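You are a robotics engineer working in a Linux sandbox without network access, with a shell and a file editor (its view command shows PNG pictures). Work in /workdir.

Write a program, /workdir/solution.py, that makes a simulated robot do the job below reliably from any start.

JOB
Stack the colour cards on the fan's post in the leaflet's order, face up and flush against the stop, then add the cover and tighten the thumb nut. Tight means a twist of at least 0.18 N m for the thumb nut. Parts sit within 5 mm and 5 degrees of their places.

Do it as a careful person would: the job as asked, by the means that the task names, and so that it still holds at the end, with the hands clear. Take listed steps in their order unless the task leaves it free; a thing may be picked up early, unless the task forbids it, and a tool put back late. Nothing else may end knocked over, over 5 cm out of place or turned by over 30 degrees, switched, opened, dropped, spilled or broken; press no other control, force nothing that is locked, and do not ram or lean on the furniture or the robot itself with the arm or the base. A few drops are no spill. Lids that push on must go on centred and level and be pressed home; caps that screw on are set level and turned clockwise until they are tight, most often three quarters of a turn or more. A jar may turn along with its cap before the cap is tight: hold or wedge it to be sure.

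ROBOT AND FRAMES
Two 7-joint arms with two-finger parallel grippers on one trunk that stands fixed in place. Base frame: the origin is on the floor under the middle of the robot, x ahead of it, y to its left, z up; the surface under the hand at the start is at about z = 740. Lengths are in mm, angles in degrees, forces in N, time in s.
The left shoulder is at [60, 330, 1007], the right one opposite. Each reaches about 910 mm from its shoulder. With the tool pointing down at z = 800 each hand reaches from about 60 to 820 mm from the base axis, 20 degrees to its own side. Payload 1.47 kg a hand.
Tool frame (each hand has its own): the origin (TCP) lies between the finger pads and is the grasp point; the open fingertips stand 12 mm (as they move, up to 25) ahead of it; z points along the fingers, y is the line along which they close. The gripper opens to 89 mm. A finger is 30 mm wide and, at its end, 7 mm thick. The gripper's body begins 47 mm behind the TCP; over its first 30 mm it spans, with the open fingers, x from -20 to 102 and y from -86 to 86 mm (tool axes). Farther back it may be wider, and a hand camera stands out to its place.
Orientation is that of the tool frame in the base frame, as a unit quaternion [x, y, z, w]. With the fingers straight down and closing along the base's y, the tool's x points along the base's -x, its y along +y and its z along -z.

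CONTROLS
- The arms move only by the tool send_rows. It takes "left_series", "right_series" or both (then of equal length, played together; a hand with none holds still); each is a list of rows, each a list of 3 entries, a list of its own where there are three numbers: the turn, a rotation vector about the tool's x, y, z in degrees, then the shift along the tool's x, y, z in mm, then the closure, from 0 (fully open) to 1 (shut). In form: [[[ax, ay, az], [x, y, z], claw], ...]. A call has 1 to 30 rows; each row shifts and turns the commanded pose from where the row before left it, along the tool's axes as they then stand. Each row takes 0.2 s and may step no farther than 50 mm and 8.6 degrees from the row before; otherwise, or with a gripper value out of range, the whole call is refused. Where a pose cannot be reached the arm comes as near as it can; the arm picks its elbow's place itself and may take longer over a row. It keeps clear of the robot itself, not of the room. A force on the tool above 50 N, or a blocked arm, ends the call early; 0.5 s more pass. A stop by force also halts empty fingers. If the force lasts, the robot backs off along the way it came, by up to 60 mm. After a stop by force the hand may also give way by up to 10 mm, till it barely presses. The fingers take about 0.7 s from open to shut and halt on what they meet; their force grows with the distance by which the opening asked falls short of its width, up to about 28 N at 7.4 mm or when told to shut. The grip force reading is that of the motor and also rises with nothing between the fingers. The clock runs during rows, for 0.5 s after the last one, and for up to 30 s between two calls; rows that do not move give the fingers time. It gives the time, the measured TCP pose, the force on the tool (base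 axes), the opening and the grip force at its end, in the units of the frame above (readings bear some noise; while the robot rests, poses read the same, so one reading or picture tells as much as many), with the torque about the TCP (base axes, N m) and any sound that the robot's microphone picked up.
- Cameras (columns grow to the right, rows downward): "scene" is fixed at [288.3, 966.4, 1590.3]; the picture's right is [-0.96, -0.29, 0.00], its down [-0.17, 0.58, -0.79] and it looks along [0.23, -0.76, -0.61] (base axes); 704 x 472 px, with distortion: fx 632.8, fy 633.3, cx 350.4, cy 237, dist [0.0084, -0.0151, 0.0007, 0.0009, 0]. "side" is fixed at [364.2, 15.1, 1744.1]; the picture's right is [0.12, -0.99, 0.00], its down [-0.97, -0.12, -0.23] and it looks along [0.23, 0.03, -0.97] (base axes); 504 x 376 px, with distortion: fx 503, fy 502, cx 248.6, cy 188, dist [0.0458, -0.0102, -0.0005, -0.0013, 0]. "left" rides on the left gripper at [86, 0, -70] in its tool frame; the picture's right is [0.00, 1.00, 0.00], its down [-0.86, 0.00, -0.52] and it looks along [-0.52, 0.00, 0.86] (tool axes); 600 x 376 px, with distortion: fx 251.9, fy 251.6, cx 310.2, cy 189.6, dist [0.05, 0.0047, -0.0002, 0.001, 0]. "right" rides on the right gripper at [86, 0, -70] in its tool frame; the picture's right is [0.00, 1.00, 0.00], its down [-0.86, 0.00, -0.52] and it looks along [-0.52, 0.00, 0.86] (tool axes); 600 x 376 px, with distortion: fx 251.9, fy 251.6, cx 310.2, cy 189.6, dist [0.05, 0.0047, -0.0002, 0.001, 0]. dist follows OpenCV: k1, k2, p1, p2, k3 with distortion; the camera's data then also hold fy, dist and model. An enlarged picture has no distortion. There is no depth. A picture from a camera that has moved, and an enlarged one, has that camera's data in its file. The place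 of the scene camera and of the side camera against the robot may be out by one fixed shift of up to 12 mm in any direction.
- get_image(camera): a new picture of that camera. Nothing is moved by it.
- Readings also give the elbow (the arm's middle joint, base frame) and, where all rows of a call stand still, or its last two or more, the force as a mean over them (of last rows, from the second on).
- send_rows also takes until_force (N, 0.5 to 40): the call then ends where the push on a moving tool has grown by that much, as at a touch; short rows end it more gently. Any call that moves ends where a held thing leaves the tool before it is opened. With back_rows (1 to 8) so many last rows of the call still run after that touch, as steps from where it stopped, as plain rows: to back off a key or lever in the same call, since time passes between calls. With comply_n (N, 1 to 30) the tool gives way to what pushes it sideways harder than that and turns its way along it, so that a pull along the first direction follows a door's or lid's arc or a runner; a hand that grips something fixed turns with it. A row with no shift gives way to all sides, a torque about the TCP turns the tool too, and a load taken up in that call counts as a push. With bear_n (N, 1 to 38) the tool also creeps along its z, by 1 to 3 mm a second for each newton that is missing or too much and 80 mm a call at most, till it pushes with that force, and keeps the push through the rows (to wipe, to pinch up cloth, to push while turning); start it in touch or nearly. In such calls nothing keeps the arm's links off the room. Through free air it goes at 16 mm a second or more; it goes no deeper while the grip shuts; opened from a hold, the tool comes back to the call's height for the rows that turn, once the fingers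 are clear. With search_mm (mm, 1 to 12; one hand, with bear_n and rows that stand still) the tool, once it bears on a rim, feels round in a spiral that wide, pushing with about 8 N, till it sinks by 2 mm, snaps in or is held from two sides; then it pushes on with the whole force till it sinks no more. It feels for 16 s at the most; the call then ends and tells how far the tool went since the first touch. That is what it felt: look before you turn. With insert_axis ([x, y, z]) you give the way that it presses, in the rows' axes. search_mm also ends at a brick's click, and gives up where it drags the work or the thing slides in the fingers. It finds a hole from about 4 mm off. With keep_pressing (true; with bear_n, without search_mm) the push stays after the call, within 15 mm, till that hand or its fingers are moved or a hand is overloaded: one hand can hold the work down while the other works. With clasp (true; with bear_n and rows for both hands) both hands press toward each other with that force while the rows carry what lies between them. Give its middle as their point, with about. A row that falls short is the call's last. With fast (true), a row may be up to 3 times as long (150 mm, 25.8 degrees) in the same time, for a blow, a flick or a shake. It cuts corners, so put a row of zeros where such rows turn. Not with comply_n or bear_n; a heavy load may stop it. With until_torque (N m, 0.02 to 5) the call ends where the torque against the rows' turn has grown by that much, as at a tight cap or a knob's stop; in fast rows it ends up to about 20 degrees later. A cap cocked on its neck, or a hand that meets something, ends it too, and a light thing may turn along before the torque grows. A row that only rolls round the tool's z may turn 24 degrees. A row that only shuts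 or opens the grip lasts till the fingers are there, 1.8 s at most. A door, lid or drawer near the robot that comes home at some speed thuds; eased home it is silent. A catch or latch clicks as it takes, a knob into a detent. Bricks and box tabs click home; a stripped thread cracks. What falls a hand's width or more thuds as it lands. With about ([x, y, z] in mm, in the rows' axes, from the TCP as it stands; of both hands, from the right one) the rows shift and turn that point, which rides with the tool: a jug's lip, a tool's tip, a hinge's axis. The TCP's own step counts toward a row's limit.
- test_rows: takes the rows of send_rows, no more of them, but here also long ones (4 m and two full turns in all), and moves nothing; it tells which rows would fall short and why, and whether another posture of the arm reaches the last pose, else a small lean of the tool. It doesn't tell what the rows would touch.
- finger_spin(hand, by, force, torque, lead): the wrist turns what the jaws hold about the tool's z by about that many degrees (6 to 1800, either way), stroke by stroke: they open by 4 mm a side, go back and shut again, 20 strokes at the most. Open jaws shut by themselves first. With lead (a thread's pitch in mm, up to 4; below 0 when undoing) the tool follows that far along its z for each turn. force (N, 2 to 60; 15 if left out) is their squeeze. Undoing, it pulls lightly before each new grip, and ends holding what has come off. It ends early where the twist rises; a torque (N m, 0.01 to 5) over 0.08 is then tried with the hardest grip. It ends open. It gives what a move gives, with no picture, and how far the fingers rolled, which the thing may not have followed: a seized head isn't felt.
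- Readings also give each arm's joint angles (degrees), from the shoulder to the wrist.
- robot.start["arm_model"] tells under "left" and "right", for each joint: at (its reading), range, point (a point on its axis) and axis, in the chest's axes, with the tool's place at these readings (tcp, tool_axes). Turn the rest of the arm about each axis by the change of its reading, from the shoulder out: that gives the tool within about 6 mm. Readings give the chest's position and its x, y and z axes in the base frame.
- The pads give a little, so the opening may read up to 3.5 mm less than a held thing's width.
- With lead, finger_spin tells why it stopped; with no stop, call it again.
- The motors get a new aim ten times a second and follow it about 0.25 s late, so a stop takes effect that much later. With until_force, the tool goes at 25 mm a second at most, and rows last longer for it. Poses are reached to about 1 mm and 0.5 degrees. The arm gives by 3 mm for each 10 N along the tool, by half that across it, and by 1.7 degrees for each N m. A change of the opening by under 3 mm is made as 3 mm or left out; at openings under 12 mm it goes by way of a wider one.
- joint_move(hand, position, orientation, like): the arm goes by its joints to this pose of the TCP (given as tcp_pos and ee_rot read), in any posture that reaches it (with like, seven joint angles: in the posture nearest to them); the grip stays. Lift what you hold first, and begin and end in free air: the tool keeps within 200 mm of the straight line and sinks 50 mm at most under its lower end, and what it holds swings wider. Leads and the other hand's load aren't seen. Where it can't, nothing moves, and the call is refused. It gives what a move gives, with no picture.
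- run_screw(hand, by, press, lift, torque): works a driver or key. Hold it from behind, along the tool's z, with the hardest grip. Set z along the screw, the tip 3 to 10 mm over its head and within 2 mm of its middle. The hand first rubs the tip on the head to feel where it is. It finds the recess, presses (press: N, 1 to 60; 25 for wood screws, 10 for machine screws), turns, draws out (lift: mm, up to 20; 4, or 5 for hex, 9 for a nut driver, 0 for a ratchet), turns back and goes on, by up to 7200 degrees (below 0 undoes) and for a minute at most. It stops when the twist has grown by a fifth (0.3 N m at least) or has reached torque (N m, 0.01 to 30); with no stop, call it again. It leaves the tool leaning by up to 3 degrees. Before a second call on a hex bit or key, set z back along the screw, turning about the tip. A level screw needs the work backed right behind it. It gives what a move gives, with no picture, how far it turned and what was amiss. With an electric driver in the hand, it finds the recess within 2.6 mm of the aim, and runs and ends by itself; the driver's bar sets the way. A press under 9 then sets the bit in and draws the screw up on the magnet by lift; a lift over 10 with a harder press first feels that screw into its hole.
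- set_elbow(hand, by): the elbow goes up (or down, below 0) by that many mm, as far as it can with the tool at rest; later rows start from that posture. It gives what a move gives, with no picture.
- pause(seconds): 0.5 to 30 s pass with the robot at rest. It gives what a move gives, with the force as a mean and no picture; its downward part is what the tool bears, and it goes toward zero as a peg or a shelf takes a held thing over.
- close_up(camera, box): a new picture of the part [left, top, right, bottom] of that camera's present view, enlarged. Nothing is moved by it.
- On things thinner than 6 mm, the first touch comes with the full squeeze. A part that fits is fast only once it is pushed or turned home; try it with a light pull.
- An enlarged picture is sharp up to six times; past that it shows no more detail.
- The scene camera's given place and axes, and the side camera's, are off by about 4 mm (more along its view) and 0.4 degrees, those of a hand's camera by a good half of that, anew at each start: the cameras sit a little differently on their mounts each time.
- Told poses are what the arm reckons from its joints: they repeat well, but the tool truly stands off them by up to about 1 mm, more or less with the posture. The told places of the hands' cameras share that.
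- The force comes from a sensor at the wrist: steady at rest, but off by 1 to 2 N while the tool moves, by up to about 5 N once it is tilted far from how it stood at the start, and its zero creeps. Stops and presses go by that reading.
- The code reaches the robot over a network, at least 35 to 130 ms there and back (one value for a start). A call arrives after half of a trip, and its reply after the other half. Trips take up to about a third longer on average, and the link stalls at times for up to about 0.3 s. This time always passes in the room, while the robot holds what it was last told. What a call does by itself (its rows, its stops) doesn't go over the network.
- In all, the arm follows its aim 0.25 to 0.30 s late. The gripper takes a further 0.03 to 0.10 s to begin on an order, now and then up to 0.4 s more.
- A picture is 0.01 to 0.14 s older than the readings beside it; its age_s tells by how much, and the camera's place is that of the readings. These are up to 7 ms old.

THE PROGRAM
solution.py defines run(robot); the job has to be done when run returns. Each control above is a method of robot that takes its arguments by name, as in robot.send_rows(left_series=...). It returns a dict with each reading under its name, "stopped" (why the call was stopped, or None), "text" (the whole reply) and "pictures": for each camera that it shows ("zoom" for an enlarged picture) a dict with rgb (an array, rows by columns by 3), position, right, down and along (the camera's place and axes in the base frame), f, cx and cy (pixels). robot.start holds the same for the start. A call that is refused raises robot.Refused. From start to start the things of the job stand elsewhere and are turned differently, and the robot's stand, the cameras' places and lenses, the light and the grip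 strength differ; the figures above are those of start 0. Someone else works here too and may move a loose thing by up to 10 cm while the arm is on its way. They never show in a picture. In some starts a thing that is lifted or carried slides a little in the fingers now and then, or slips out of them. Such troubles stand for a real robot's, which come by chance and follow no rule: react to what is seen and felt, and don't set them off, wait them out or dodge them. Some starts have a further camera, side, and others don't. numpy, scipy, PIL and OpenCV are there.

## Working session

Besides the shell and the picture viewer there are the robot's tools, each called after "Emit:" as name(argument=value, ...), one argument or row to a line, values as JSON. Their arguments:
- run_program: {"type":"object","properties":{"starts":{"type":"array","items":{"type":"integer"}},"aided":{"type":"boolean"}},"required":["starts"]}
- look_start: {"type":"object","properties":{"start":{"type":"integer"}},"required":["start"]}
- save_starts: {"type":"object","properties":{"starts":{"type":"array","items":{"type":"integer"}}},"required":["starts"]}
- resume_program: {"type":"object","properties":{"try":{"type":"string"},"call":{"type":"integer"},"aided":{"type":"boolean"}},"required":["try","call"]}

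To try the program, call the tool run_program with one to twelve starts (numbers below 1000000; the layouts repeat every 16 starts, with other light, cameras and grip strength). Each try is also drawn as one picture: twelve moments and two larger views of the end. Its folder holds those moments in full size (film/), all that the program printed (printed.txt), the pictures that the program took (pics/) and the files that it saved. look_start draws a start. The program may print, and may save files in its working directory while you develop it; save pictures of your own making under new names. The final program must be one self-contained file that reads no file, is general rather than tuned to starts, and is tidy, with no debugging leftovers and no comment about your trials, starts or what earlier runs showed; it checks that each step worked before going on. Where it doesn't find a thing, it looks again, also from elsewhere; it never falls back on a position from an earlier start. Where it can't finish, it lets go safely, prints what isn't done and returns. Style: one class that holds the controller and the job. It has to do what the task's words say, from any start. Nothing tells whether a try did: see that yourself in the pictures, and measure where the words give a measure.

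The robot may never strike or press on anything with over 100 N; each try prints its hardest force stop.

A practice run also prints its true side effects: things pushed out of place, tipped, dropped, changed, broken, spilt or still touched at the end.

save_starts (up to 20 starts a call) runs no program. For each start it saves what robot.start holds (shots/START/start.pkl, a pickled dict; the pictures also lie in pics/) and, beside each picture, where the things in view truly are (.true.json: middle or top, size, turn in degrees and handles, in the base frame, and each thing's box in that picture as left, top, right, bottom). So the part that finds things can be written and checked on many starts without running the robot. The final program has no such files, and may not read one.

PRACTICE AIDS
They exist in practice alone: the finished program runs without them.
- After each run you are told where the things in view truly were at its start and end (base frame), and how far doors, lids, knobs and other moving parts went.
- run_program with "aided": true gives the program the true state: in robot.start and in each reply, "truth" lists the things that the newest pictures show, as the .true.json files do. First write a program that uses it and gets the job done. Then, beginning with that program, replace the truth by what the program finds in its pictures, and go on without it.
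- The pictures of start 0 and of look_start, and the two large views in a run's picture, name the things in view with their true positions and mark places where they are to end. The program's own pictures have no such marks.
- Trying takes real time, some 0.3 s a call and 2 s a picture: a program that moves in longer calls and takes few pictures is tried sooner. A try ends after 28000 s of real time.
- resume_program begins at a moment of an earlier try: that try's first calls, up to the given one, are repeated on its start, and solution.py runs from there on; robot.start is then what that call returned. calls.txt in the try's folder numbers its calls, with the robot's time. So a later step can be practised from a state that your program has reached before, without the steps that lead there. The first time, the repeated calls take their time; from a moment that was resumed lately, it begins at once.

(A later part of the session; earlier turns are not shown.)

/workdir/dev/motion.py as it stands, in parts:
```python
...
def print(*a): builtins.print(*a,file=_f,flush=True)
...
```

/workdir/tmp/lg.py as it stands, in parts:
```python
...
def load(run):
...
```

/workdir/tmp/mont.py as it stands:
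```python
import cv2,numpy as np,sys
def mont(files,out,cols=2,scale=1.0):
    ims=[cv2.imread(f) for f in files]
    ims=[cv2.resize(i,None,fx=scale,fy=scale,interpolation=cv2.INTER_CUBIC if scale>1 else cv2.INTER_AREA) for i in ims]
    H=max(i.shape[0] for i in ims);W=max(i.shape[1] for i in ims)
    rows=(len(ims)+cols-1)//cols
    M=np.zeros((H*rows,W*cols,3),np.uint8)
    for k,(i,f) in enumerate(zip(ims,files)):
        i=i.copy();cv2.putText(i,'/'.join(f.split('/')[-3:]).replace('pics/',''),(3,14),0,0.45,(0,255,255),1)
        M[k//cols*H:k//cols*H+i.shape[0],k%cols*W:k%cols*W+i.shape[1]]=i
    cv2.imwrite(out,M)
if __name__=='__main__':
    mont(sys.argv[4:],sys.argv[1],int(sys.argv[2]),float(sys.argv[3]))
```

```bash
cd /workdir && cat src/g_job.py | tail -n +331; cat dev/debug.py dev/fault.py
```

```text
    def square_stack(self):
        """Gathers the cards between the fingers, then closes them up against the stop."""
        for _ in range(3):
            self.pinch(-50, -0.5, 43)
            if self.pinch(-124, STOP_THICKNESS / 2, 37 + STOP_THICKNESS) < 41.5 + STOP_THICKNESS:
                return
        raise RuntimeError("the cards would not come flush against the stop")

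    # The thumb nut.

    def find_nut(self):
        place = apply(self.fan, (-90, 80, 0)) if self.nut is None else self.nut[:3, 3]
        for hand, picture, middle in self.views(place, ((0, 0), (0, 160), (0, -160), (130, 0))):
            for spot in filter(self.before_leaflet, nuts_in(picture, middle, self.fan[2, 3])[:5]):
                result = fit_nut([self.look(hand, spot, 36)], spot, 6)
                if result["score"] > 0.72 and result["in view"] > 0.9:
                    self.nut = result["pose"]
                    return
        raise RuntimeError("the thumb nut was not found")

    def nut_grip(self, tried):
        """The hand and its pose for taking the nut across its rim."""
        slant, options = tilt(self.nut), []
        if 10 < slant < 170:
            yaws = [np.degrees(np.arctan2(self.nut[1, 2], self.nut[0, 2]))]
            shift, depth = (7 if slant < 105 else -7) * (-1) ** (tried // 2), 6.5
        else:
            yaws, shift, depth = heading(self.fan) + np.arange(0, 360, 30), 0, 5.5
        lean = -20 if slant > 120 else 0
        for hand, yaw in itertools.product(SIDES, yaws):
            goal = frame(self.nut[:3, 3], UP * yaw) @ tool((shift, 0, -depth), 0, lean)
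            goal = goal @ frame(-UP * tip_reach(26))
            post = self.lifted(self.fan @ tool((0, 0, 0), 0))
            options.append((self.strain(hand, [self.lifted(goal), post]) + 3 * self.clutter(goal, 46)
                            + abs(wrap(yaw - heading(self.fan))) / 60, hand, goal))
        return min(options, key=lambda option: option[0])[1:]

    def measure_nut(self, hand, goal):
        """Looks at the nut from two sides, the second time from above the grip."""
        yaw = heading(goal)
        side = min(yaw - 80, yaw + 80, key=lambda a: abs(wrap(a - self.bearing(hand, goal))))
        zooms = []
        for angle in (side, yaw):
            self.travel(hand, self.lifted(tool(self.nut[:3, 3] + UP * 75, angle)))
            zooms.append(self.look(hand, self.nut[:3, 3], 28))
        result = fit_nut(zooms, self.nut[:3, 3], 3)
        if result["score"] > 0.65:
            self.nut = result["pose"]
        return result["score"] > 0.65

    def nut_in_hand(self, hand, held):
        """The held nut's pose in the hand as it is now, or None if it is not there."""
        if not self.holds(hand, 26):
            return None
        guess = self.pose(hand) @ held
        result = best_fit([self.look(hand, guess[:3, 3], 26)], nut_edges, guess, (2, 0.7, 3, 2, 6, 0.1), 30,
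                          (3, 2, 1, 0.6))
        return inverse(self.pose(hand)) @ result["pose"] if result["score"] > 0.6 else held

    def lay_nut(self, hand, held):
        """Sets the held nut down before the fan, turned as far towards upright as the hand can."""
        def grip(yaw, lean):
            pose = tool((0, 0, 0), yaw, lean)
            return frame(spot - apply(pose, held[:3, 3])) @ pose

        spot = apply(self.fan, (-60, 85, 4))
        needed = np.degrees(np.arctan2(held[0, 2], -held[2, 2]))
        lean = np.clip((needed + 45) % 360 - 45, -15, 50 if -45 < needed < 120 else 66)
        goal = min((grip(yaw, lean) for yaw in (-45 * SIDES[hand], -70 * SIDES[hand], 0)),
                   key=lambda pose: self.strain(hand, [pose]) // 10)
        self.travel(hand, raised(goal, 15))
        self.move(hand, raised(goal, -10), 2.5, until_force=3)
        self.nut = level(self.pose(hand) @ held)
        self.jaws(hand, 46)
        self.rise(hand)

    def start_nut(self, hand, held):
        """Sets the held nut on the post and turns it into the thread; tells whether it is there."""
        def holding_at(height, ahead=0.0):
            pose = self.fan @ tool((0, 0, 0), 0)
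            return frame(apply(self.fan, (-ahead, 0, height + 8.5)) - pose[:3, :3] @ held[:3, 3] - pose[:3, 3]) @ pose

        for _ in range(4):
            self.travel(hand, holding_at(POST_HEIGHT + 12, 42))
            if (held := self.nut_in_hand(hand, held)) is None:
                return False
            if tilt(self.pose(hand) @ held) > 4 or np.hypot(*held[:2, 3]) > 4:
                self.lay_nut(hand, held)
                return False
            if not self.sight_post(hand):
                continue
            self.move(hand, holding_at(POST_HEIGHT + 12))
            self.settle(hand, holding_at(POST_HEIGHT + 2))
            rows = [[[0, 0, 0], [0, 0, 0], self.claw[hand]]] * 6 + [[[0, 0, 12], [0, 0, 0], self.claw[hand]]] * 6
            self.note(hand, self.robot.send_rows(**{hand + "_series": rows}, bear_n=4, about=held[:3, 3].tolist()))
            if not self.holds(hand, 26):
                return False
            self.nut = self.pose(hand) @ held
            if self.nut_gap() < 8.6:
                self.jaws(hand, 40)
                return True
        raise RuntimeError("the thumb nut would not go onto the post")

    def nut_gap(self):
        """How far the nut's collar is above the cover."""
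        return apply(inverse(self.fan), self.nut[:3, 3])[2] - 8.5 - 4 * CARD_COUNT

    def nut_on_post(self):
        off = inverse(self.fan) @ self.nut
        return np.hypot(*off[:2, 3]) < 3 and tilt(off) < 12 and -2 < self.nut_gap() < 10

    def fetch_nut(self):
        """Brings the nut onto the post from wherever it lies."""
        tried, found = 0, False
        for _ in range(14):
            if not found:
                self.find_nut()
            if self.nut_on_post():
                return
            hand, goal = self.nut_grip(tried)
            self.jaws(hand, 60, wait=False)
            if not (found := self.measure_nut(hand, goal)):
                continue
            chosen, goal = self.nut_grip(tried)
            if chosen != hand or abs(wrap(heading(goal) - heading(self.aim[hand]))) > 25:
                continue
            self.jaws(hand, 40)
            self.move(hand, raised(goal, 22), 25.0)
            self.move(hand, goal, 4.0, until_force=4)
            self.jaws(hand, 12)
            held = inverse(self.pose(hand)) @ self.nut
            tried, found, self.taken_at = tried + 1, False, self.pose(hand)
            if not (self.holds(hand, 26) and self.rise(hand)):
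                self.jaws(hand, 40)
            elif tilt(self.nut) > 10:
                self.lay_nut(hand, held)
            elif self.start_nut(hand, held):
                return
        raise RuntimeError("the thumb nut could not be brought onto the post")

    def centre_on_nut(self, hand):
        """Brings the open fingers round the nut on the post; False if it is not seen there."""
        guess = level(self.nut)
        self.move(hand, tool(guess[:3, 3] + UP * (tip_reach(26) - 5.5), heading(self.aim[hand])))
        result = best_fit([self.look(hand, guess[:3, 3], 26)], nut_edges, guess, (1.5, 1.5, 3, 2, 2, 0.1), 20,
                          (3, 2, 1, 0.6))
        self.nut = result["pose"]
        return result["score"] > 0.6 and self.nut_on_post() and self.settle(
            hand, tool(self.nut[:3, 3] + UP * (tip_reach(26) - 5.5), heading(self.aim[hand])))

    def tighten_nut(self):
        """Runs the nut down and tries its twist; False if it has left the post."""
        over = self.lifted(tool(self.nut[:3, 3], heading(self.fan)))
        hand = min(SIDES, key=lambda side: apart(self.pose(side), over) / 4 + self.strain(side, [over]))
        if apart(self.pose(hand), over) > 40:
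            self.jaws(hand, 40, wait=False)
            self.travel(hand, over)
        for _ in range(10):
            if not self.centre_on_nut(hand):
                self.rise(hand)
                return False
            height = self.pose(hand)[2, 3]
            reply = self.robot.finger_spin(hand=hand, by=1800, force=15, torque=TWIST, lead=1.0)
            self.state = reply
            self.aim[hand], self.readings[hand] = self.pose(hand), 1
            self.nut = raised(self.nut, self.pose(hand)[2, 3] - height)
            self.jaws(hand, 40)
            if "twist" in (reply["stopped"] or "") and self.centre_on_nut(hand) and self.nut_gap() < 1.5:
                if self.resists(hand):
                    self.rise(hand)
                    return True
        raise RuntimeError("the thumb nut would not come tight")

    def resists(self, hand):
        """Whether the nut stands a clockwise twist of the tight value."""
        self.jaws(hand, 12)
        poses = [self.aim[hand] @ frame(turn=UP * angle) for angle in np.arange(2, 41, 2)]
        stopped = self.holds(hand, 26) and not self.play(hand, poses, until_torque=TWIST)
        tight = stopped and "torque" in (self.state["stopped"] or "")
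        self.jaws(hand, 40)
        return tight

    def fasten(self):
        for _ in range(4):
            self.fetch_nut()
            if self.tighten_nut():
                return
        raise RuntimeError("the thumb nut would not stay on the post")

    # The whole job.

    def prepare(self):
        self.find_fan()
        self.find_cards(self.read_leaflet())
        for hand in SIDES:
            self.calibrate(hand)
        if not self.measure_fan(SIDES, 6):
            self.find_fan()
        hand, = set(SIDES) - self.parked
        height = self.feel(hand, apply(self.fan, (-50, 0, 0)), heading(self.fan))
        if height is None:
            raise RuntimeError("the fan's back could not be felt")
        self.fan[2, 3], self.height_felt = height, True
        if not self.measure_fan([hand], 3):
            self.find_fan()

    def clear_away(self):
        """Puts down whatever is still held, and takes both hands out of the way."""
        for hand in SIDES:
            if self.holds(hand, 40) or self.holds(hand, 26):
                self.travel(hand, raised(self.taken_at, 30))
                self.move(hand, self.taken_at, 4.0, until_force=4)
                self.jaws(hand, 56)
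            if hand not in self.parked:
                self.park(hand)

    def work(self):
        steps = [("read the leaflet and find the parts", self.prepare),
                 ("stack the cards and the cover", self.stack_cards),
                 ("bring the stack flush against the stop", self.square_stack),
                 ("tighten the thumb nut", self.fasten)]
        try:
            while steps:
                steps[0][1]()
                steps.pop(0)
        except (RuntimeError, self.robot.Refused) as reason:
            print(f"Stopped with {self.stacked} of {CARD_COUNT} cards on the post: {reason}.")
            print("Not done: " + "; ".join(name for name, _ in steps) + ".")
        self.clear_away()


def run(robot):
    FanBuilder(robot).work()


# ---- practice only ----
import builtins, json, functools, traceback, time as _time, pickle
np.set_printoptions(precision=2, suppress=True, linewidth=200)
_out = open('out.txt', 'w'); _depth = [0]; _log = []; _truth = {}; _B = [None]
def _p(*a): builtins.print(' ' * _depth[0] + ' '.join(map(str, a)), file=_out, flush=True)
def _s(v):
    if isinstance(v, np.ndarray) and v.shape == (4, 4): return '<%.1f %.1f %.1f h%.1f t%.1f>' % (*v[:3, 3], heading(v), tilt(v))
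        if 'score' in v: return 'fit%s s%.2f %s v%.2f' % (_s(v['pose']), v['score'], v['support'], v['in view'])
        if 'rgb' in v: return 'pic'
        if 'pose' in v: return 'card' + _s(v['pose'])
    if isinstance(v, (list, tuple)): return '[' + ' '.join(_s(x) for x in v[:12]) + ']'
    if isinstance(v, (float, np.floating)): return '%.3g' % v if abs(v) < 100 else '%.1f' % v
    return str(v)
def _wrap(name, enter=False):
    f = getattr(FanBuilder, name)
    @functools.wraps(f)
    def g(self, *a, **k):
        if enter: _p('%s %s t=%.0f' % (name, _s(a), self.state['time']))
        _depth[0] += 1
        try: r = f(self, *a, **k)
        finally: _depth[0] -= 1
        _p('%s%s -> %s' % (name, '' if enter else _s(a), _s(r)) + _extra(self, name, a))
        if name in ('prepare', 'add_card', 'square_stack', 'stack_cards', 'fetch_nut'):
            pickle.dump({k: v for k, v in self.__dict__.items() if k not in ('robot', 'state')}, open('state_%s_%d.pkl' % (name, self.stacked), 'wb'))
            _p('@@ %s calls=%d' % (name, _calls[0]))
        return r
    setattr(FanBuilder, name, g)
def _tr(n):
    for k, t in _truth.items():
        if n in k and 'shirt' not in k: return ' TRUE %s %s y%s t%s' % (n, t.get('centre'), t.get('yaw'), t.get('tilt'))
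    return ''
_NAMES = ['blue', 'teal', 'green', 'yellow', 'orange', 'red', 'pink', 'grey', 'cover']
def _extra(b, name, a):
    if name in ('find_fan', 'measure_fan', 'sight_post'): return ' fan' + _s(b.fan) + _tr('back')
    if name == 'calibrate': return ' mount ' + str(b.mount[a[0]])
    if name == 'find_cards': return ' ' + ' '.join('(%.0f,%.0f)' % tuple(c['pose'][:2, 3]) for c in b.cards)
    if name in ('sight_card', 'find_card', 'spot_card'): return _tr(_NAMES[min(b.stacked, 8)])
    if name in ('find_nut', 'measure_nut', 'centre_on_nut', 'start_nut', 'lay_nut'): return ' nut' + _s(b.nut) + ' gap %.1f' % b.nut_gap() + _tr('nut')
    return ''
for _n in ('prepare', 'add_card', 'square_stack', 'stack_cards', 'fetch_nut', 'tighten_nut', 'thread', 'calibrate', 'find_fan', 'find_card', 'find_nut', 'start_nut', 'lay_nut', 'find_cards'): _wrap(_n, True)
for _n in ('sight_post', 'measure_fan', 'feel', 'spot_card', 'sight_card', 'choose_grip', 'take_card', 'card_in_hand', 'pinch', 'nut_grip', 'measure_nut', 'nut_in_hand', 'centre_on_nut', 'resists'): _wrap(_n)
def _wrapf(name):
    f = globals()[name]
    def g(*a, **k):
        _depth[0] += 1
        try: r = f(*a, **k)
        finally: _depth[0] -= 1
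        if _depth[0] < 50: _p('.%s -> %s' % (name, _s(r)))
        return r
    globals()[name] = g
def _quiet(name):
    f = globals()[name]
    def g(*a, **k):
        _depth[0] += 100
        try: return f(*a, **k)
        finally: _depth[0] -= 100
    globals()[name] = g
for _n in ('cards_in', 'fans_in', 'find_sheet', 'fit_nut', 'fit_card'): _quiet(_n)
for _n in ('cards_in', 'find_sheet', 'pair_up', 'fit_nut', 'fit_card', 'best_fit'): _wrapf(_n)
_note = FanBuilder.note
def _note2(self, hand, reply):
    aim = self.aim[hand]; r = _note(self, hand, reply)
    if not r: _p('! %.1f %s at %s aim %s op %s F %s %s %s J %s' % (reply['time'], hand, _s(self.pose(hand)), _s(aim), reply[hand + '_opening'], reply[hand + '_contact_force'], (reply['stopped'] or '')[:110], [v for k, v in reply.items() if 'reach' in k], reply[hand + '_joint angles'] if not reply['stopped'] else ''))
    return r
FanBuilder.note = _note2
_look = FanBuilder.look
def _look2(self, camera, place=None, radius=0.0):
    pic = _look(self, camera, place, radius)
    h = camera if camera in SIDES else 'right'
    _log.append(dict(tag=traceback.extract_stack()[-2].name, cam=camera, zoom=place is not None, time=self.state['time'], tcp=list(self.state[h + '_tcp_pos']), q=list(self.state[h + '_ee_rot']), op=self.state[h + '_opening'], truth=_last[0].get('truth', []), mount=self.mount[h].tolist(), stacked=self.stacked, call=_calls[0]))
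    json.dump(_log, open('log.json', 'w'))
    if _depth[0] < 50: _p('#%d %s%s' % (len(_log) - 1, camera, ' zoom' if place is not None else ''))
    return pic
FanBuilder.look = _look2
_calls = [0]; _last = [None]
class _Spy:
    def __init__(s, r): s.r = r; s.start = r.start; s.Refused = r.Refused
    def __getattr__(s, n):
        f = getattr(s.r, n)
        def g(**k):
            _calls[0] += 1
            r = f(**k); _last[0] = r
            for t in r.get('truth', []): _truth[t['name']] = t
            if n == 'finger_spin': _p('spin', r['time'], r['stopped'], r.get('fingers rolled'), r.get('strokes'), r[k['hand'] + '_tcp_pos'], r[k['hand'] + '_contact_force'])
            return r
        return g
def run(robot):
    try:
        b = FanBuilder(_Spy(robot)); b.work(); _p('END t=%.0f calls=%d cpu=%.0f' % (b.state['time'], _calls[0], _time.process_time()))
    except Exception:
        _p(traceback.format_exc()); raise


# ---- practice only: drops things on purpose to exercise the recovery ----
_rng = [None]; _done = set()
P_CARD, P_NUT = 0.3, 0.8
_play = FanBuilder.play
def _play2(self, hand, poses, **options):
    if _rng[0] is None: _rng[0] = np.random.default_rng(int(abs(sum(self.start['left_tcp_pos']) * 100 + self.start['pictures']['left']['rgb'].sum())) % 100000)
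    rng = _rng[0]
    names = [f.name for f in traceback.extract_stack()]
    if 'travel' in names and ('thread' in names or 'start_nut' in names) and 'find_fan' not in names and len(poses) > 1 and self.stacked not in _done \
            and np.linalg.norm(poses[-1][:2, 3] - self.aim[hand][:2, 3]) > 30 and (self.holds(hand, 40) or self.holds(hand, 26)):
        _done.add(self.stacked)
        if rng.random() < (P_CARD if self.stacked < 9 else P_NUT):
            k = int(rng.integers(1, len(poses) + 1)); rows = []
            wide = float(1 - (self.opening(hand) + 8) / FULL_OPENING)
            for i, pose in enumerate(poses[:k]):
                change = inverse(self.aim[hand]) @ pose
                rows.append([turn_of(change).tolist(), change[:3, 3].tolist(), wide if i >= k - 2 else self.claw[hand]]); self.aim[hand] = pose
            self.note(hand, self.robot.send_rows(**{hand + '_series': rows[:30]}))
            _play(self, hand, [self.aim[hand]] * 3)
            self.robot.get_image(camera='scene')
            _p('** DROP %d at %d/%d %s' % (self.stacked, k, len(poses), _s(self.pose(hand))) + _tr((_NAMES + ['nut'])[self.stacked]))
            return False
    return _play(self, hand, poses, **options)
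FanBuilder.play = _play2
```

```bash
cd /workdir && cat tmp/vl.py tmp/lg.py; ls runs | tail -30; ls runs/014_start11; grep -n "DROP\|^ *!" runs/014_start11/out.txt | cut -c1-260 | head -60
```

```text
import sys,glob,json,pickle,time; sys.path.insert(0,'/workdir/tmp')
import numpy as np, cv2
from lg import load
from mont import mont
np.set_printoptions(precision=2,suppress=True,linewidth=170)
for f in sorted(glob.glob('/workdir/src/[a-e]*.py')): exec(compile(open(f).read(),f,'exec'))
def lp(f):
    d=json.load(open(f[:-4]+'.json')); d={k:(np.array(v,float) if isinstance(v,list) else v) for k,v in d.items()}
    d['rgb']=cv2.imread(f)[...,::-1].copy(); d['file']=f; return d
def tpose(t):
    return frame(t['centre'],UP*(t['yaw']+180))@frame((60,0,0))
def T(l,n):
    r=[t for t in l['truth'] if n in t['name'] and 'shirt' not in t['name']]
    return r[0] if r else None
def draw(pic,items,scale=1):
    im=cv2.resize(pic['rgb'][...,::-1],None,fx=scale,fy=scale,interpolation=cv2.INTER_CUBIC)
    for shape,pose,col in items:
        e=shape(apply(inverse(pose),pic['position']))
        for u,v in (project(pic,apply(pose,e[:,:3]))+0.5)*scale-0.5:
            if 0<=u<im.shape[1]-1 and 0<=v<im.shape[0]-1: cv2.circle(im,(int(round(u)),int(round(v))),1,col,-1)
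    return im
def tile(ims,out,cols):
    H=max(i.shape[0] for i in ims);W=max(i.shape[1] for i in ims); rows=(len(ims)+cols-1)//cols
    M=np.zeros((H*rows,W*cols,3),np.uint8)
    for k,i in enumerate(ims): M[k//cols*H:k//cols*H+i.shape[0],k%cols*W:k%cols*W+i.shape[1]]=i
    cv2.imwrite(out,M)
RUNS=sorted(glob.glob('/workdir/runs/011_*'))
NAMES=['blue','teal','green','yellow','orange','red','pink','grey','cover']
def tcp_of(l):
    P=np.eye(4); P[:3,:3]=Rotation.from_quat(l['q']).as_matrix(); P[:3,3]=l['tcp']; return P
def true_mounts(L):
    res={'left':[],'right':[]}
    for l in L:
        if l['tag']=='hover':
            P=np.array(l['tcp']); name=min(NAMES,key=lambda n: 1e9 if T(l,n) is None else np.linalg.norm(np.array(T(l,n)['centre'])[:2]-P[:2]))
            G=tpose(T(l,name)); r=best_fit([lp(l['file'])],card_edges,G,(4,4,5,.3,.3,1))
            if r['score']>0.7: res[l['cam']].append(tcp_of(l)[:3,:3].T@(r['pose'][:3,3]-G[:3,3]))
    return {h:np.median(v,0) for h,v in res.items()}
def lpc(l,M):
    p=lp(l['file']); p['position']=p['position']-tcp_of(l)[:3,:3]@M[l['cam']]; return p
def lpl(l):
    "picture as the program saw it"
    p=lp(l['file'])
    if l['cam'] in SIDES:
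        P=tcp_of(l); p['position']=p['position']+P[:3,:3]@np.array(l['mount'])
        p['fingers']=np.zeros(p['rgb'].shape[:2],np.uint8)
        for pts in finger_points(l['op']):
            cv2.fillConvexPoly(p['fingers'],cv2.convexHull(np.round(project(p,apply(P,pts))).astype(np.int32)),1)
    return p
def outline(im,p,scale):
    if 'fingers' in p:
        cs,_=cv2.findContours(p['fingers'],cv2.RETR_LIST,cv2.CHAIN_APPROX_SIMPLE)
        cv2.polylines(im,[(c*scale).astype(np.int32) for c in cs],True,(0,0,255),1)
    return im
import json,glob,os,numpy as np
def load(run):
    log=json.load(open(f'{run}/log.json'))
    files=sorted((f for f in glob.glob(f'{run}/pics/*.png') if not os.path.basename(f).startswith('000_')),key=lambda f:int(os.path.basename(f).split('_')[0]))
    k=0
    for l in log:
        if 'zoom' in l:
            while not files[k].endswith(('zoom' if l['zoom'] else l['cam'])+'.png'): k+=1
        l['file']=files[k]; k+=1
    return log
011_start25
011_start26
011_start27
011_start28
011_start29
011_start31
012_start0
012_start14
012_start3
012_start31
013_start0
013_start10
013_start12
013_start13
013_start15
013_start2
013_start3
013_start4
013_start5
013_start6
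013_start7
013_start9
014_start1
014_start11
014_start12
014_start13
014_start14
014_start2
014_start8
014_start9
calls.txt
film
film.png
log.json
out.txt
pics
printed.txt
solution.py
state_add_card_0.pkl
state_add_card_1.pkl
state_add_card_2.pkl
state_add_card_3.pkl
state_add_card_4.pkl
state_add_card_5.pkl
state_add_card_6.pkl
state_add_card_7.pkl
state_add_card_8.pkl
state_fetch_nut_9.pkl
state_prepare_0.pkl
state_square_stack_9.pkl
state_stack_cards_9.pkl
39:   ! 79.7 left at <432.2 152.9 790.3 h90.2 t179.9> aim <431.8 152.5 774.7 h90.0 t180.0> op 19.7 F [-0.3, -0.2, 0.4] stopped in row 11 (left hand): the force on the tool changed by as much as was asked; the commanded pose now l [] J 
40:   ! 82.3 left at <432.3 153.1 790.4 h90.2 t179.9> aim <431.8 152.5 774.7 h90.0 t180.0> op 19.7 F [0.1, -0.2, 0.1] stopped in row 6 (left hand): the force on the tool changed by as much as was asked; the commanded pose now li [] J 
50:   ! 106.6 right at <432.3 -297.5 790.3 h90.2 t179.7> aim <432.9 -297.4 776.5 h90.0 t180.0> op 19.7 F [0.1, -0.1, 0.2] stopped in row 11 (right hand): the force on the tool changed by as much as was asked; the commanded pose now  [] J 
51:   ! 109.2 right at <433.7 -296.9 790.2 h90.2 t179.7> aim <432.9 -297.4 776.5 h90.0 t180.0> op 19.7 F [-0.2, 0.3, 0.1] stopped in row 6 (right hand): the force on the tool changed by as much as was asked; the commanded pose now l [] J 
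57:  ! 121.2 right at <531.8 -70.1 786.2 h90.2 t179.8> aim <530.7 -70.2 770.8 h89.8 t180.0> op 20.0 F [-0.1, 0.1, 0.2] stopped in row 11 (right hand): the force on the tool changed by as much as was asked; the commanded pose now  [] J 
58:  ! 123.8 right at <531.6 -70.2 786.2 h90.2 t179.9> aim <530.7 -70.2 770.8 h89.8 t180.0> op 19.7 F [-0.2, 0.2, 0.3] stopped in row 6 (right hand): the force on the tool changed by as much as was asked; the commanded pose now l [] J 
76:   ** DROP 0 at 2/6 <514.4 -230.7 852.6 h90.2 t179.7> TRUE blue [507.0, -296.0, 763.0] y-90.0 t0
168:   ** DROP 3 at 6/7 <519.0 -63.4 852.4 h91.0 t179.8> TRUE yellow [492.0, -15.0, 764.0] y-89.0 t32
186:   ! 293.5 left at <478.0 3.6 787.1 h90.5 t149.2> aim <483.3 3.2 776.6 h90.4 t148.4> op 47.6 F [0.8, -0.5, 1.2] stopped in row 5 (left hand): the force on the tool changed by as much as was asked; the commanded pose now li [] J 
189:  ! 299.6 left at <430.1 292.9 955.8 h89.7 t178.8> aim <430.0 299.2 960.0 h90.0 t180.0> op 47.6 F [0.3, -0.2, -0.4] stopped in row 8 (left hand): the arm was blocked (forearm on something outside); the commanded pose is now th [] J 
190:  ! 300.7 left at <429.8 294.3 965.1 h90.0 t177.9> aim <430.0 299.2 960.0 h90.0 t180.0> op 48.1 F [0.1, 0.0, -0.8] stopped (left hand): the arm was blocked (forearm on something outside); the commanded pose is now the measure [] J 
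197:   ! 310.2 right at <481.3 -21.2 785.8 h89.7 t153.8> aim <485.7 -20.9 776.7 h89.7 t154.1> op 47.6 F [-0.3, -0.1, 1.5] stopped in row 6 (right hand): the force on the tool changed by as much as was asked; the commanded pose now l [] J 
206:   ! 323.5 right at <492.0 -32.9 795.9 h90.2 t179.8> aim <490.7 -33.1 770.6 h90.7 t180.0> op 48.4 F [-0.2, 0.2, 0.2] stopped in row 3 (right hand): the force on the tool changed by as much as was asked; the commanded pose now l [] J 
209:  ! 331.4 right at <474.0 -172.4 884.7 h89.8 t179.7> aim <430.0 -460.8 960.0 h90.0 t180.0> op 48.1 F [0.5, -1.4, -0.9] stopped in row 6 (left hand): the arm was blocked (forearm on something outside); the commanded pose is now th [] J 
210:  ! 334.9 left at <429.1 291.9 961.8 h90.5 t177.7> aim <490.3 4.9 852.8 h90.7 t180.0> op 60.0 F [0.2, 0.0, -0.3] stopped in row 2 (left hand): the arm was blocked (forearm on something outside); the commanded pose is now th [] J 
217:  ! 350.3 left at <429.8 290.6 960.2 h91.1 t177.2> aim <482.6 9.0 874.7 h90.5 t166.3> op 60.0 F [0.3, -0.3, -0.3] stopped in row 2 (left hand): the arm was blocked (forearm on something outside); the commanded pose is now th [] J 
221:  ! 351.5 left at <430.6 289.0 957.0 h91.9 t176.9> aim <476.5 8.6 800.1 h90.6 t165.6> op 59.7 F [0.3, -0.3, -0.5] stopped in row 2 (left hand): the arm was blocked (forearm on something outside); the commanded pose is now th [] J 
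225:   ! 354.0 left at <432.1 287.8 954.2 h92.4 t176.5> aim <448.9 190.3 893.2 h91.4 t173.7> op 47.6 F [0.3, 0.1, 0.1] stopped in row 3 (left hand): the arm was blocked (forearm on something outside); the commanded pose is now th [] J 
228:  ! 357.1 left at <432.6 284.7 952.8 h92.6 t175.8> aim <481.9 12.1 876.5 h88.5 t163.3> op 59.7 F [0.0, -0.2, -0.1] stopped in row 2 (left hand): the arm was blocked (forearm on something outside); the commanded pose is now th [] J 
232:  ! 358.2 left at <434.7 282.3 950.0 h93.3 t175.4> aim <475.5 12.1 801.6 h88.5 t163.1> op 59.7 F [0.5, 0.2, 0.0] stopped in row 2 (left hand): the arm was blocked (forearm on something outside); the commanded pose is now th [] J 
236:   ! 377.3 left at <482.0 21.6 783.9 h88.8 t163.4> aim <483.2 12.6 778.6 h88.6 t162.8> op 48.1 F [0.4, -0.2, -0.2] stopped in row 20 (left hand): the force on the tool changed by as much as was asked; the commanded pose now l [] J 
265:   ! 401.1 left at <541.9 -76.6 852.1 h91.1 t179.7> aim <532.0 -98.1 852.8 h91.3 t180.0> op 40.0 F [0.2, -0.2, 0.0]  ['row 7 (row 7: joint 1 at its end (1 is at the shoulder); short by 24.0 mm and 0.0 degrees)'] J [175.1, -78.2, -89.7, 78.4, -78.8, 92.6, 1
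272:     ! 406.7 left at <473.5 145.3 920.3 h90.2 t179.6> aim <430.0 299.3 960.0 h90.0 t180.0> op 40.0 F [0.4, 0.0, -0.3] stopped in row 9 (left hand): the arm was blocked (upper arm on something outside); the commanded pose is now  [] J 
273:     ! 408.7 left at <478.2 154.1 953.7 h90.6 t179.1> aim <430.0 299.3 960.0 h90.0 t180.0> op 40.0 F [0.2, -0.2, -0.2] stopped (left hand): the arm was blocked (upper arm on something outside); the commanded pose is now the measu [] J 
275:     ! 417.4 right at <538.9 80.4 988.6 h89.7 t179.3> aim <530.7 159.3 990.0 h90.0 t180.0> op 88.7 F [-1.2, -5.2, -0.3] stopped in row 5 (left hand): the arm was blocked (hand on the other arm); the commanded pose is now the measu ['row 4 (row 4: the arm w
284:   ! 446.2 left at <531.7 -113.7 864.7 h91.2 t177.0> aim <533.6 -98.5 852.8 h91.7 t179.7> op 40.0 F [0.3, -0.2, -0.4]  [] J [73.0, 47.1, -44.8, 78.9, 36.2, 65.5, 115.0]
291:     ! 450.6 left at <431.4 288.6 956.2 h89.7 t179.5> aim <430.0 300.0 960.0 h90.0 t180.0> op 40.0 F [0.2, -0.1, -0.4] stopped in row 11 (left hand): the arm was blocked (forearm on something outside); the commanded pose is now t [] J 
292:     ! 451.6 left at <429.2 286.7 956.6 h89.2 t179.4> aim <430.0 300.0 960.0 h90.0 t180.0> op 40.0 F [-0.1, -0.1, -0.3] stopped (left hand): the arm was blocked (forearm on something outside); the commanded pose is now the measure [] J 
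330:  ! 528.6 left at <430.2 284.8 955.0 h90.0 t179.5> aim <430.0 298.8 960.0 h90.0 t180.0> op 49.9 F [0.0, -0.6, -0.2] stopped in row 11 (left hand): the arm was blocked (forearm on something outside); the commanded pose is now t [] J 
339:   ** DROP 5 at 6/6 <532.0 -99.8 853.5 h91.6 t179.9> TRUE red [546.0, -167.0, 780.0] y-88.0 t19
354:   ! 567.5 right at <548.3 -179.4 797.6 h91.7 t161.1> aim <547.1 -178.0 793.2 h91.7 t160.8> op 48.1 F [-0.4, -0.5, 1.7] stopped in row 6 (right hand): the force on the tool changed by as much as was asked; the commanded pose now l [] J 
467:  ** DROP 9 at 3/3 <532.6 -62.9 852.5 h90.4 t179.9> TRUE nut [477.0, -86.0, 759.0] y-95.0 t180
488:  ! 730.3 right at <530.9 -19.6 822.6 h17.8 t179.8> aim <530.9 -20.8 837.1 h90.3 t180.0> op 26.1 F [-1.5, -2.0, 4.1]  [] J [27.1, 27.8, 7.0, 104.7, -4.6, 47.7, 18.4]
```

```bash
cd /workdir && sed -n 150,240p runs/014_start11/out.txt | cut -c1-330; cat runs/014_start11/printed.txt | tail -20
```

```text
    .best_fit -> fit<532.8 -20.6 813.3 h91.2 t0.2> s0.92 [0.98 1.   1.   1.  ] v0.83
   card_in_hand[right <52.3 0.4 15.8 h0.2 t179.9>] -> <52.2 1.4 15.6 h0.3 t179.9>
  thread -> True
   #37 right
   .fit_card -> fit<531.2 -21.1 771.4 h91.3 t0.1> s0.97 [0.99 1.   1.   0.88] v1.00
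  sight_card[right card<531.2 -21.1 771.4 h91.3 t0.1>] -> True TRUE green [532.0, -81.0, 771.0] y-89.0 t0
 add_card -> None
 @@ add_card calls=156
 add_card [card<431.2 205.8 761.5 h89.5 t0.1>] t=230
  choose_grip[card<431.2 205.8 761.5 h89.5 t0.1> []] -> [left 52 <-52.0 0.0 15.7 h0.0 t180.0>]
   #38 left
   .fit_card -> fit<432.2 203.8 763.1 h89.6 t0.1> s1.00 [1. 1. 1. 1.] v1.00
  sight_card[left card<432.2 203.8 763.1 h89.6 t0.1>] -> True TRUE yellow [432.0, 145.0, 763.0] y-90.0 t0
   #39 left
   .fit_card -> fit<432.0 204.3 763.2 h89.7 t0.1> s1.00 [1. 1. 1. 1.] v1.00
  sight_card[left card<432.0 204.3 763.2 h89.7 t0.1>] -> True TRUE yellow [432.0, 145.0, 763.0] y-90.0 t0
  take_card[left card<432.0 204.3 763.2 h89.7 t0.1> <-52.0 0.0 15.7 h0.0 t180.0>] -> <52.1 0.1 15.8 h-0.1 t180.0>
  thread [left <52.1 0.1 15.8 h-0.1 t180.0>] t=242
   ** DROP 3 at 6/7 <519.0 -63.4 852.4 h91.0 t179.8> TRUE yellow [492.0, -15.0, 764.0] y-89.0 t32
   card_in_hand[left <52.1 0.1 15.8 h-0.1 t180.0>] -> None
  thread -> False
  find_card [card<518.2 -11.3 836.7 h91.0 t0.0>] t=247
   #40 right
    .cards_in -> [<576.5 -243.9 763.0 h89.9 t0.0> <433.1 -242.4 764.1 h89.8 t0.0> <635.6 -19.0 763.6 h89.7 t0.1> <530.7 -19.6 777.8 h91.5 t2.7>]
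   spot_card[pic [519.26 -71.26] card<518.2 -11.3 836.7 h91.0 t0.0>] -> False TRUE yellow [492.0, -15.0, 764.0] y-89.0 t32
   #41 left
    .cards_in -> [<629.4 -14.2 774.1 h90.4 t1.8> <490.7 42.3 759.9 h90.6 t30.0> <636.2 -25.7 758.7 h89.4 t0.2> <528.5 -15.6 779.8 h91.4 t3.9>]
   spot_card[pic [519.26  88.74] card<490.7 42.3 759.9 h90.6 t30.0>] -> True TRUE yellow [492.0, -15.0, 764.0] y-89.0 t32
  find_card -> None TRUE yellow [492.0, -15.0, 764.0] y-89.0 t32
  choose_grip[card<490.7 42.3 759.9 h90.6 t30.0> [52]] -> [left 40 <-40.0 0.0 15.7 h0.0 t180.0>]
   #42 left
   .fit_card -> fit<491.9 44.0 762.1 h90.4 t30.1> s0.97 [1. 1. 1. 1.] v0.91
  sight_card[left card<491.9 44.0 762.1 h90.4 t30.1>] -> True TRUE yellow [492.0, -15.0, 764.0] y-89.0 t32
   #43 left
   .fit_card -> fit<491.2 43.4 763.5 h90.4 t31.6> s1.00 [1. 1. 1. 1.] v1.00
  sight_card[left card<491.2 43.4 763.5 h90.4 t31.6>] -> True TRUE yellow [492.0, -15.0, 764.0] y-89.0 t32
   ! 293.5 left at <478.0 3.6 787.1 h90.5 t149.2> aim <483.3 3.2 776.6 h90.4 t148.4> op 47.6 F [0.8, -0.5, 1.2] stopped in row 5 (left hand): the force on the tool changed by as much as was asked; the commanded pose now li [] J 
  take_card[left card<491.2 43.4 763.5 h90.4 t31.6> <-40.0 0.0 15.7 h0.0 t180.0>] -> None
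  choose_grip[card<491.2 43.4 763.5 h90.4 t31.6> [52 40]] -> [right 65 <-65.0 0.0 15.7 h0.0 t180.0>]
  ! 299.6 left at <430.1 292.9 955.8 h89.7 t178.8> aim <430.0 299.2 960.0 h90.0 t180.0> op 47.6 F [0.3, -0.2, -0.4] stopped in row 8 (left hand): the arm was blocked (forearm on something outside); the commanded pose is now th [] J 
  ! 300.7 left at <429.8 294.3 965.1 h90.0 t177.9> aim <430.0 299.2 960.0 h90.0 t180.0> op 48.1 F [0.1, 0.0, -0.8] stopped (left hand): the arm was blocked (forearm on something outside); the commanded pose is now the measure [] J 
   #44 right
   .fit_card -> fit<492.2 44.2 765.7 h89.7 t27.3> s0.97 [1. 1. 1. 1.] v0.94
  sight_card[right card<492.2 44.2 765.7 h89.7 t27.3>] -> True TRUE yellow [492.0, -16.0, 762.0] y-90.0 t25
   #45 right
   .fit_card -> fit<492.9 44.1 762.8 h89.7 t25.9> s1.00 [1. 1. 1. 1.] v1.00
  sight_card[right card<492.9 44.1 762.8 h89.7 t25.9>] -> True TRUE yellow [492.0, -16.0, 762.0] y-90.0 t25
   ! 310.2 right at <481.3 -21.2 785.8 h89.7 t153.8> aim <485.7 -20.9 776.7 h89.7 t154.1> op 47.6 F [-0.3, -0.1, 1.5] stopped in row 6 (right hand): the force on the tool changed by as much as was asked; the commanded pose now l [] J 
  take_card[right card<492.9 44.1 762.8 h89.7 t25.9> <-65.0 0.0 15.7 h0.0 t180.0>] -> None
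  choose_grip[card<492.9 44.1 762.8 h89.7 t25.9> [52 40 65]] -> [right 78 <-78.0 0.0 15.7 h0.0 t180.0>]
   #46 right
   .fit_card -> fit<491.7 44.4 762.1 h90.0 t0.0> s0.91 [1.   1.   0.3  0.83] v0.99
  sight_card[right card<491.7 44.4 762.1 h90.0 t0.0>] -> True TRUE yellow [491.0, -15.0, 760.0] y-90.0 t17
   #47 right
   .fit_card -> fit<489.8 44.9 754.9 h90.7 t0.0> s0.78 [1.   1.   0.09 0.5 ] v0.92
  sight_card[right card<489.8 44.9 754.9 h90.7 t0.0>] -> True TRUE yellow [489.0, -15.0, 760.0] y-89.0 t16
   ! 323.5 right at <492.0 -32.9 795.9 h90.2 t179.8> aim <490.7 -33.1 770.6 h90.7 t180.0> op 48.4 F [-0.2, 0.2, 0.2] stopped in row 3 (right hand): the force on the tool changed by as much as was asked; the commanded pose now l [] J 
  take_card[right card<489.8 44.9 754.9 h90.7 t0.0> <-78.0 0.0 15.7 h0.0 t180.0>] -> None
  choose_grip[card<489.8 44.9 754.9 h90.7 t0.0> [52 40 65 78]] -> [left 40 <-40.0 0.0 15.7 h0.0 t180.0>]
  ! 331.4 right at <474.0 -172.4 884.7 h89.8 t179.7> aim <430.0 -460.8 960.0 h90.0 t180.0> op 48.1 F [0.5, -1.4, -0.9] stopped in row 6 (left hand): the arm was blocked (forearm on something outside); the commanded pose is now th [] J 
  ! 334.9 left at <429.1 291.9 961.8 h90.5 t177.7> aim <490.3 4.9 852.8 h90.7 t180.0> op 60.0 F [0.2, 0.0, -0.3] stopped in row 2 (left hand): the arm was blocked (forearm on something outside); the commanded pose is now th [] J 
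   #48 left
   .fit_card -> fit<486.6 44.8 758.5 h90.6 t0.0> s0.84 [1.   0.58 0.27 0.96] v1.00
    .cards_in -> [<503.4 205.9 763.7 h89.7 t0.0> <485.9 49.1 762.2 h90.5 t13.7> <644.7 205.6 766.4 h89.5 t0.1> <660.6 193.2 747.3 h87.8 t6.8> <526.9 -11.0 776.4 h92.6 t1.7> <482.4 66.1 775.7 h93.7 t14.0> <532.4 -30.4 763.1 h92.0 t0.1> <538.6 -54.7 749.3 h89.3 t10.5>]
   spot_card[pic [489.77  44.86 754.93] card<485.9 49.1 762.2 h90.5 t13.7>] -> True TRUE yellow [489.0, -15.0, 759.0] y-89.0 t15
  sight_card[left card<485.9 49.1 762.2 h90.5 t13.7>] -> False TRUE yellow [489.0, -15.0, 759.0] y-89.0 t15
  choose_grip[card<485.9 49.1 762.2 h90.5 t13.7> [52 40 65 78]] -> [left 40 <-40.0 0.0 15.7 h0.0 t180.0>]
  ! 350.3 left at <429.8 290.6 960.2 h91.1 t177.2> aim <482.6 9.0 874.7 h90.5 t166.3> op 60.0 F [0.3, -0.3, -0.3] stopped in row 2 (left hand): the arm was blocked (forearm on something outside); the commanded pose is now th [] J 
   #49 left
   .fit_card -> fit<485.9 48.9 761.9 h90.6 t14.4> s0.98 [1.   0.88 1.   1.  ] v1.00
  sight_card[left card<485.9 48.9 761.9 h90.6 t14.4>] -> True TRUE yellow [489.0, -15.0, 759.0] y-89.0 t15
  ! 351.5 left at <430.6 289.0 957.0 h91.9 t176.9> aim <476.5 8.6 800.1 h90.6 t165.6> op 59.7 F [0.3, -0.3, -0.5] stopped in row 2 (left hand): the arm was blocked (forearm on something outside); the commanded pose is now th [] J 
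   #50 left
   .fit_card -> fit<486.0 48.9 762.0 h90.6 t14.8> s0.97 [1.   0.83 1.   1.  ] v1.00
  sight_card[left card<486.0 48.9 762.0 h90.6 t14.8>] -> True TRUE yellow [489.0, -15.0, 759.0] y-89.0 t15
   ! 354.0 left at <432.1 287.8 954.2 h92.4 t176.5> aim <448.9 190.3 893.2 h91.4 t173.7> op 47.6 F [0.3, 0.1, 0.1] stopped in row 3 (left hand): the arm was blocked (forearm on something outside); the commanded pose is now th [] J 
  take_card[left card<486.0 48.9 762.0 h90.6 t14.8> <-40.0 0.0 15.7 h0.0 t180.0>] -> None
  choose_grip[card<486.0 48.9 762.0 h90.6 t14.8> [52 40 65 78 40]] -> [left 40 <-36.6 0.0 17.4 h0.0 t172.0>]
  ! 357.1 left at <432.6 284.7 952.8 h92.6 t175.8> aim <481.9 12.1 876.5 h88.5 t163.3> op 59.7 F [0.0, -0.2, -0.1] stopped in row 2 (left hand): the arm was blocked (forearm on something outside); the commanded pose is now th [] J 
   #51 left
   .fit_card -> fit<485.9 49.0 761.8 h90.6 t15.1> s0.98 [1.   0.88 1.   1.  ] v1.00
  sight_card[left card<485.9 49.0 761.8 h90.6 t15.1>] -> True TRUE yellow [489.0, -15.0, 759.0] y-89.0 t15
  ! 358.2 left at <434.7 282.3 950.0 h93.3 t175.4> aim <475.5 12.1 801.6 h88.5 t163.1> op 59.7 F [0.5, 0.2, 0.0] stopped in row 2 (left hand): the arm was blocked (forearm on something outside); the commanded pose is now th [] J 
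   #52 left
   .fit_card -> fit<487.3 49.3 761.9 h90.8 t15.3> s0.97 [1.   0.83 1.   1.  ] v1.00
  sight_card[left card<487.3 49.3 761.9 h90.8 t15.3>] -> True TRUE yellow [489.0, -15.0, 759.0] y-89.0 t15
   ! 377.3 left at <482.0 21.6 783.9 h88.8 t163.4> aim <483.2 12.6 778.6 h88.6 t162.8> op 48.1 F [0.4, -0.2, -0.2] stopped in row 20 (left hand): the force on the tool changed by as much as was asked; the commanded pose now l [] J 
  take_card[left card<487.3 49.3 761.9 h90.8 t15.3> <-36.6 0.0 17.4 h0.0 t172.0>] -> <30.7 -0.2 18.8 h0.1 t172.0>
  thread [left <30.7 -0.2 18.8 h0.1 t172.0>] t=380
    #53 left
    .best_fit -> fit<531.4 -38.6 832.6 h92.1 t1.6> s0.53 [0.49 0.54 0.77 0.67] v0.85
Stopped with 9 of 9 cards on the post: the thumb nut was not found.
Not done: tighten the thumb nut.
```

View /workdir/runs/014_start11/film.png

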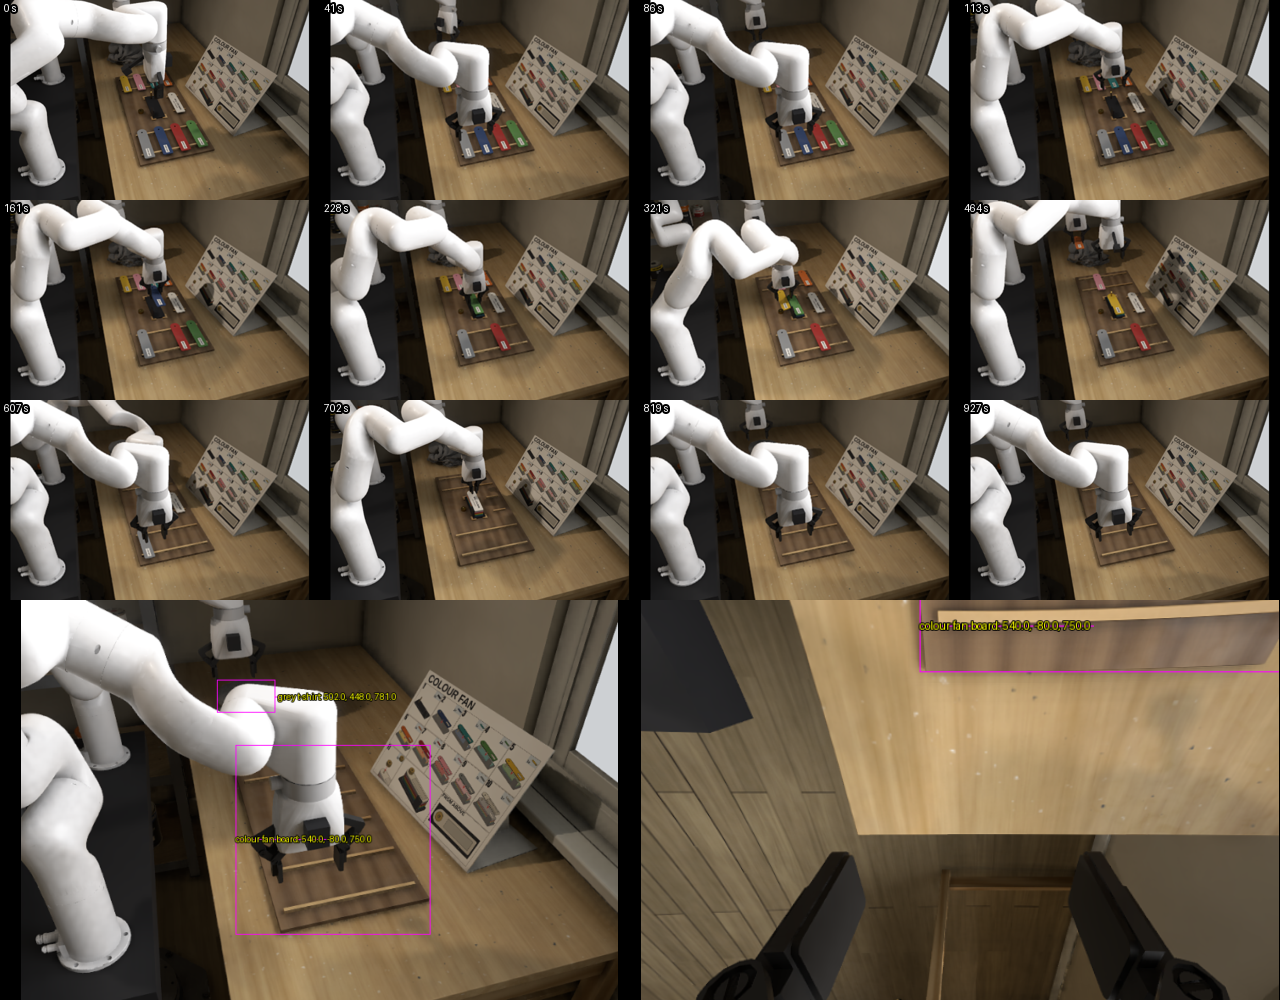

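```bash
cd /workdir && sed -n 1,12p runs/014_start11/calls.txt | cut -c1-300; sed -n 170,200p runs/014_start11/calls.txt | cut -c1-200; python3 - <<'E'
import pickle,numpy as np
s=pickle.load(open('shots/11/start.pkl','rb'))
print(s.keys()); 
for h in ('left','right'):
    m=s['arm_model'][h]
    print(h, type(m)); print(m)
E
grep -l "blocked" runs/01*/out.txt; python3 - <<'E'
import json,glob
names=set()
for f in glob.glob('/workdir/shots/*/pics/*.true.json')+glob.glob('/workdir/shots/*/*.true.json'):
    d=json.load(open(f))
    for t in (d if isinstance(d,list) else d.get('things',[])): names.add(t['name'])
print(names)
E
```

```text
1 0.1 s get_image
2 1.2 s get_image
3 2.2 s get_image
4 9.9 s send_rows
5 11.1 s send_rows
6 12.0 s joint_move
7 14.8 s send_rows
8 14.8 s get_image
9 18.2 s send_rows
10 20.3 s joint_move
11 26.9 s send_rows
12 29.1 s send_rows
170 247.1 s send_rows
171 249.7 s send_rows
172 250.8 s pause
173 251.6 s joint_move
174 254.5 s send_rows
175 254.6 s get_image
176 271.1 s send_rows
177 271.9 s joint_move
178 273.8 s send_rows
179 273.8 s get_image
180 288.8 s send_rows
181 288.8 s get_image
182 290.6 s send_rows
183 290.7 s get_image
184 291.9 s send_rows
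185 293.5 s send_rows
186 294.9 s send_rows
187 295.9 s send_rows
188 297.1 s send_rows
189 299.6 s send_rows
190 300.7 s joint_move
191 304.5 s send_rows
192 304.6 s get_image
193 307.1 s send_rows
194 307.2 s get_image
195 308.3 s send_rows
196 310.2 s send_rows
197 311.4 s send_rows
198 312.4 s pause
199 314.1 s send_rows
200 315.3 s send_rows
dict_keys(['stopped', 'text', 'time', 'left_tcp_pos', 'left_ee_rot', 'left_contact_force', 'left_moment', 'left_opening', 'left_grip_force', 'left_joint angles', 'left_elbow', 'right_tcp_pos', 'right_ee_rot', 'right_contact_force', 'right_moment', 'right_opening', 'right_grip_force', 'right_joint angles', 'right_elbow', 'chest position', 'chest axes', 'pictures', 'arm_model'])
left <class 'dict'>
{'at': [40.25, -10.05, -12.6, 118.81, -2.3, 71.01, -151.41], 'range': [[-175.0, 175.0], [-116.0, 118.0], [-175.0, 175.0], [-3.0, 181.0], [-175.0, 175.0], [-95.0, 178.0], [-175.0, 175.0]], 'point': [[60.0, 330.0, 0.0], [60.0, 330.0, 0.0], [21.0, 363.0, 288.5], [66.9, 339.2, 297.4], [374.9, 174.9, 259.3], [374.9, 174.9, 259.3], [441.6, 138.5, 162.3]], 'axis': [[0.0, 0.0, -1.0], [0.6461, 0.7632, 0.0], [0.1332, -0.1128, -0.9846], [0.4667, 0.8836, -0.0381], [-0.8303, 0.4526, 0.3252], [0.4786, 0.8781, -0.0001], [-0.0001, 0.0002, 1.0]], 'slides': [False, False, False, False, False, False, False], 'tcp': [441.6, 138.5, 12.5], 'tool_axes': [[-1.0, 0.0001, -0.0001], [0.0001, 1.0, -0.0002], [0.0001, -0.0002, -1.0]]}
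right <class 'dict'>
{'at': [69.28, -25.51, -55.96, 120.2, -21.63, 75.79, -158.36], 'range': [[-175.0, 175.0], [-116.0, 118.0], [-175.0, 175.0], [-3.0, 181.0], [-175.0, 175.0], [-95.0, 178.0], [-175.0, 175.0]], 'point': [[60.0, -330.0, 0.0], [60.0, -330.0, 0.0], [15.4, -448.0, 264.4], [65.4, -438.6, 277.1], [401.0, -336.1, 262.8], [401.0, -336.1, 262.8], [471.6, -308.1, 165.8]], 'axis': [[0.0, 0.0, 1.0], [-0.9353, 0.3538, 0.0], [-0.1524, -0.4028, 0.9025], [-0.259, 0.8975, 0.3569], [0.901, 0.3577, -0.2456], [-0.3691, 0.9294, -0.0004], [0.0, -0.0005, -1.0]], 'slides': [False, False, False, False, False, False, False], 'tcp': [471.6, -308.2, 16.0], 'tool_axes': [[-1.0, -0.0004, 0.0], [-0.0004, 1.0, -0.0005], [0.0, -0.0005, -1.0]]}
runs/014_start11/out.txt
{'orange colour card', 'fan cover', 'yellow colour card', 'thumb nut', 'pink colour card', 'green colour card', 'fan back', 'red colour card', 'grey colour card', 'grey t-shirt', 'teal colour card', 'blue colour card', 'colour fan board', 'leaflet'}
```

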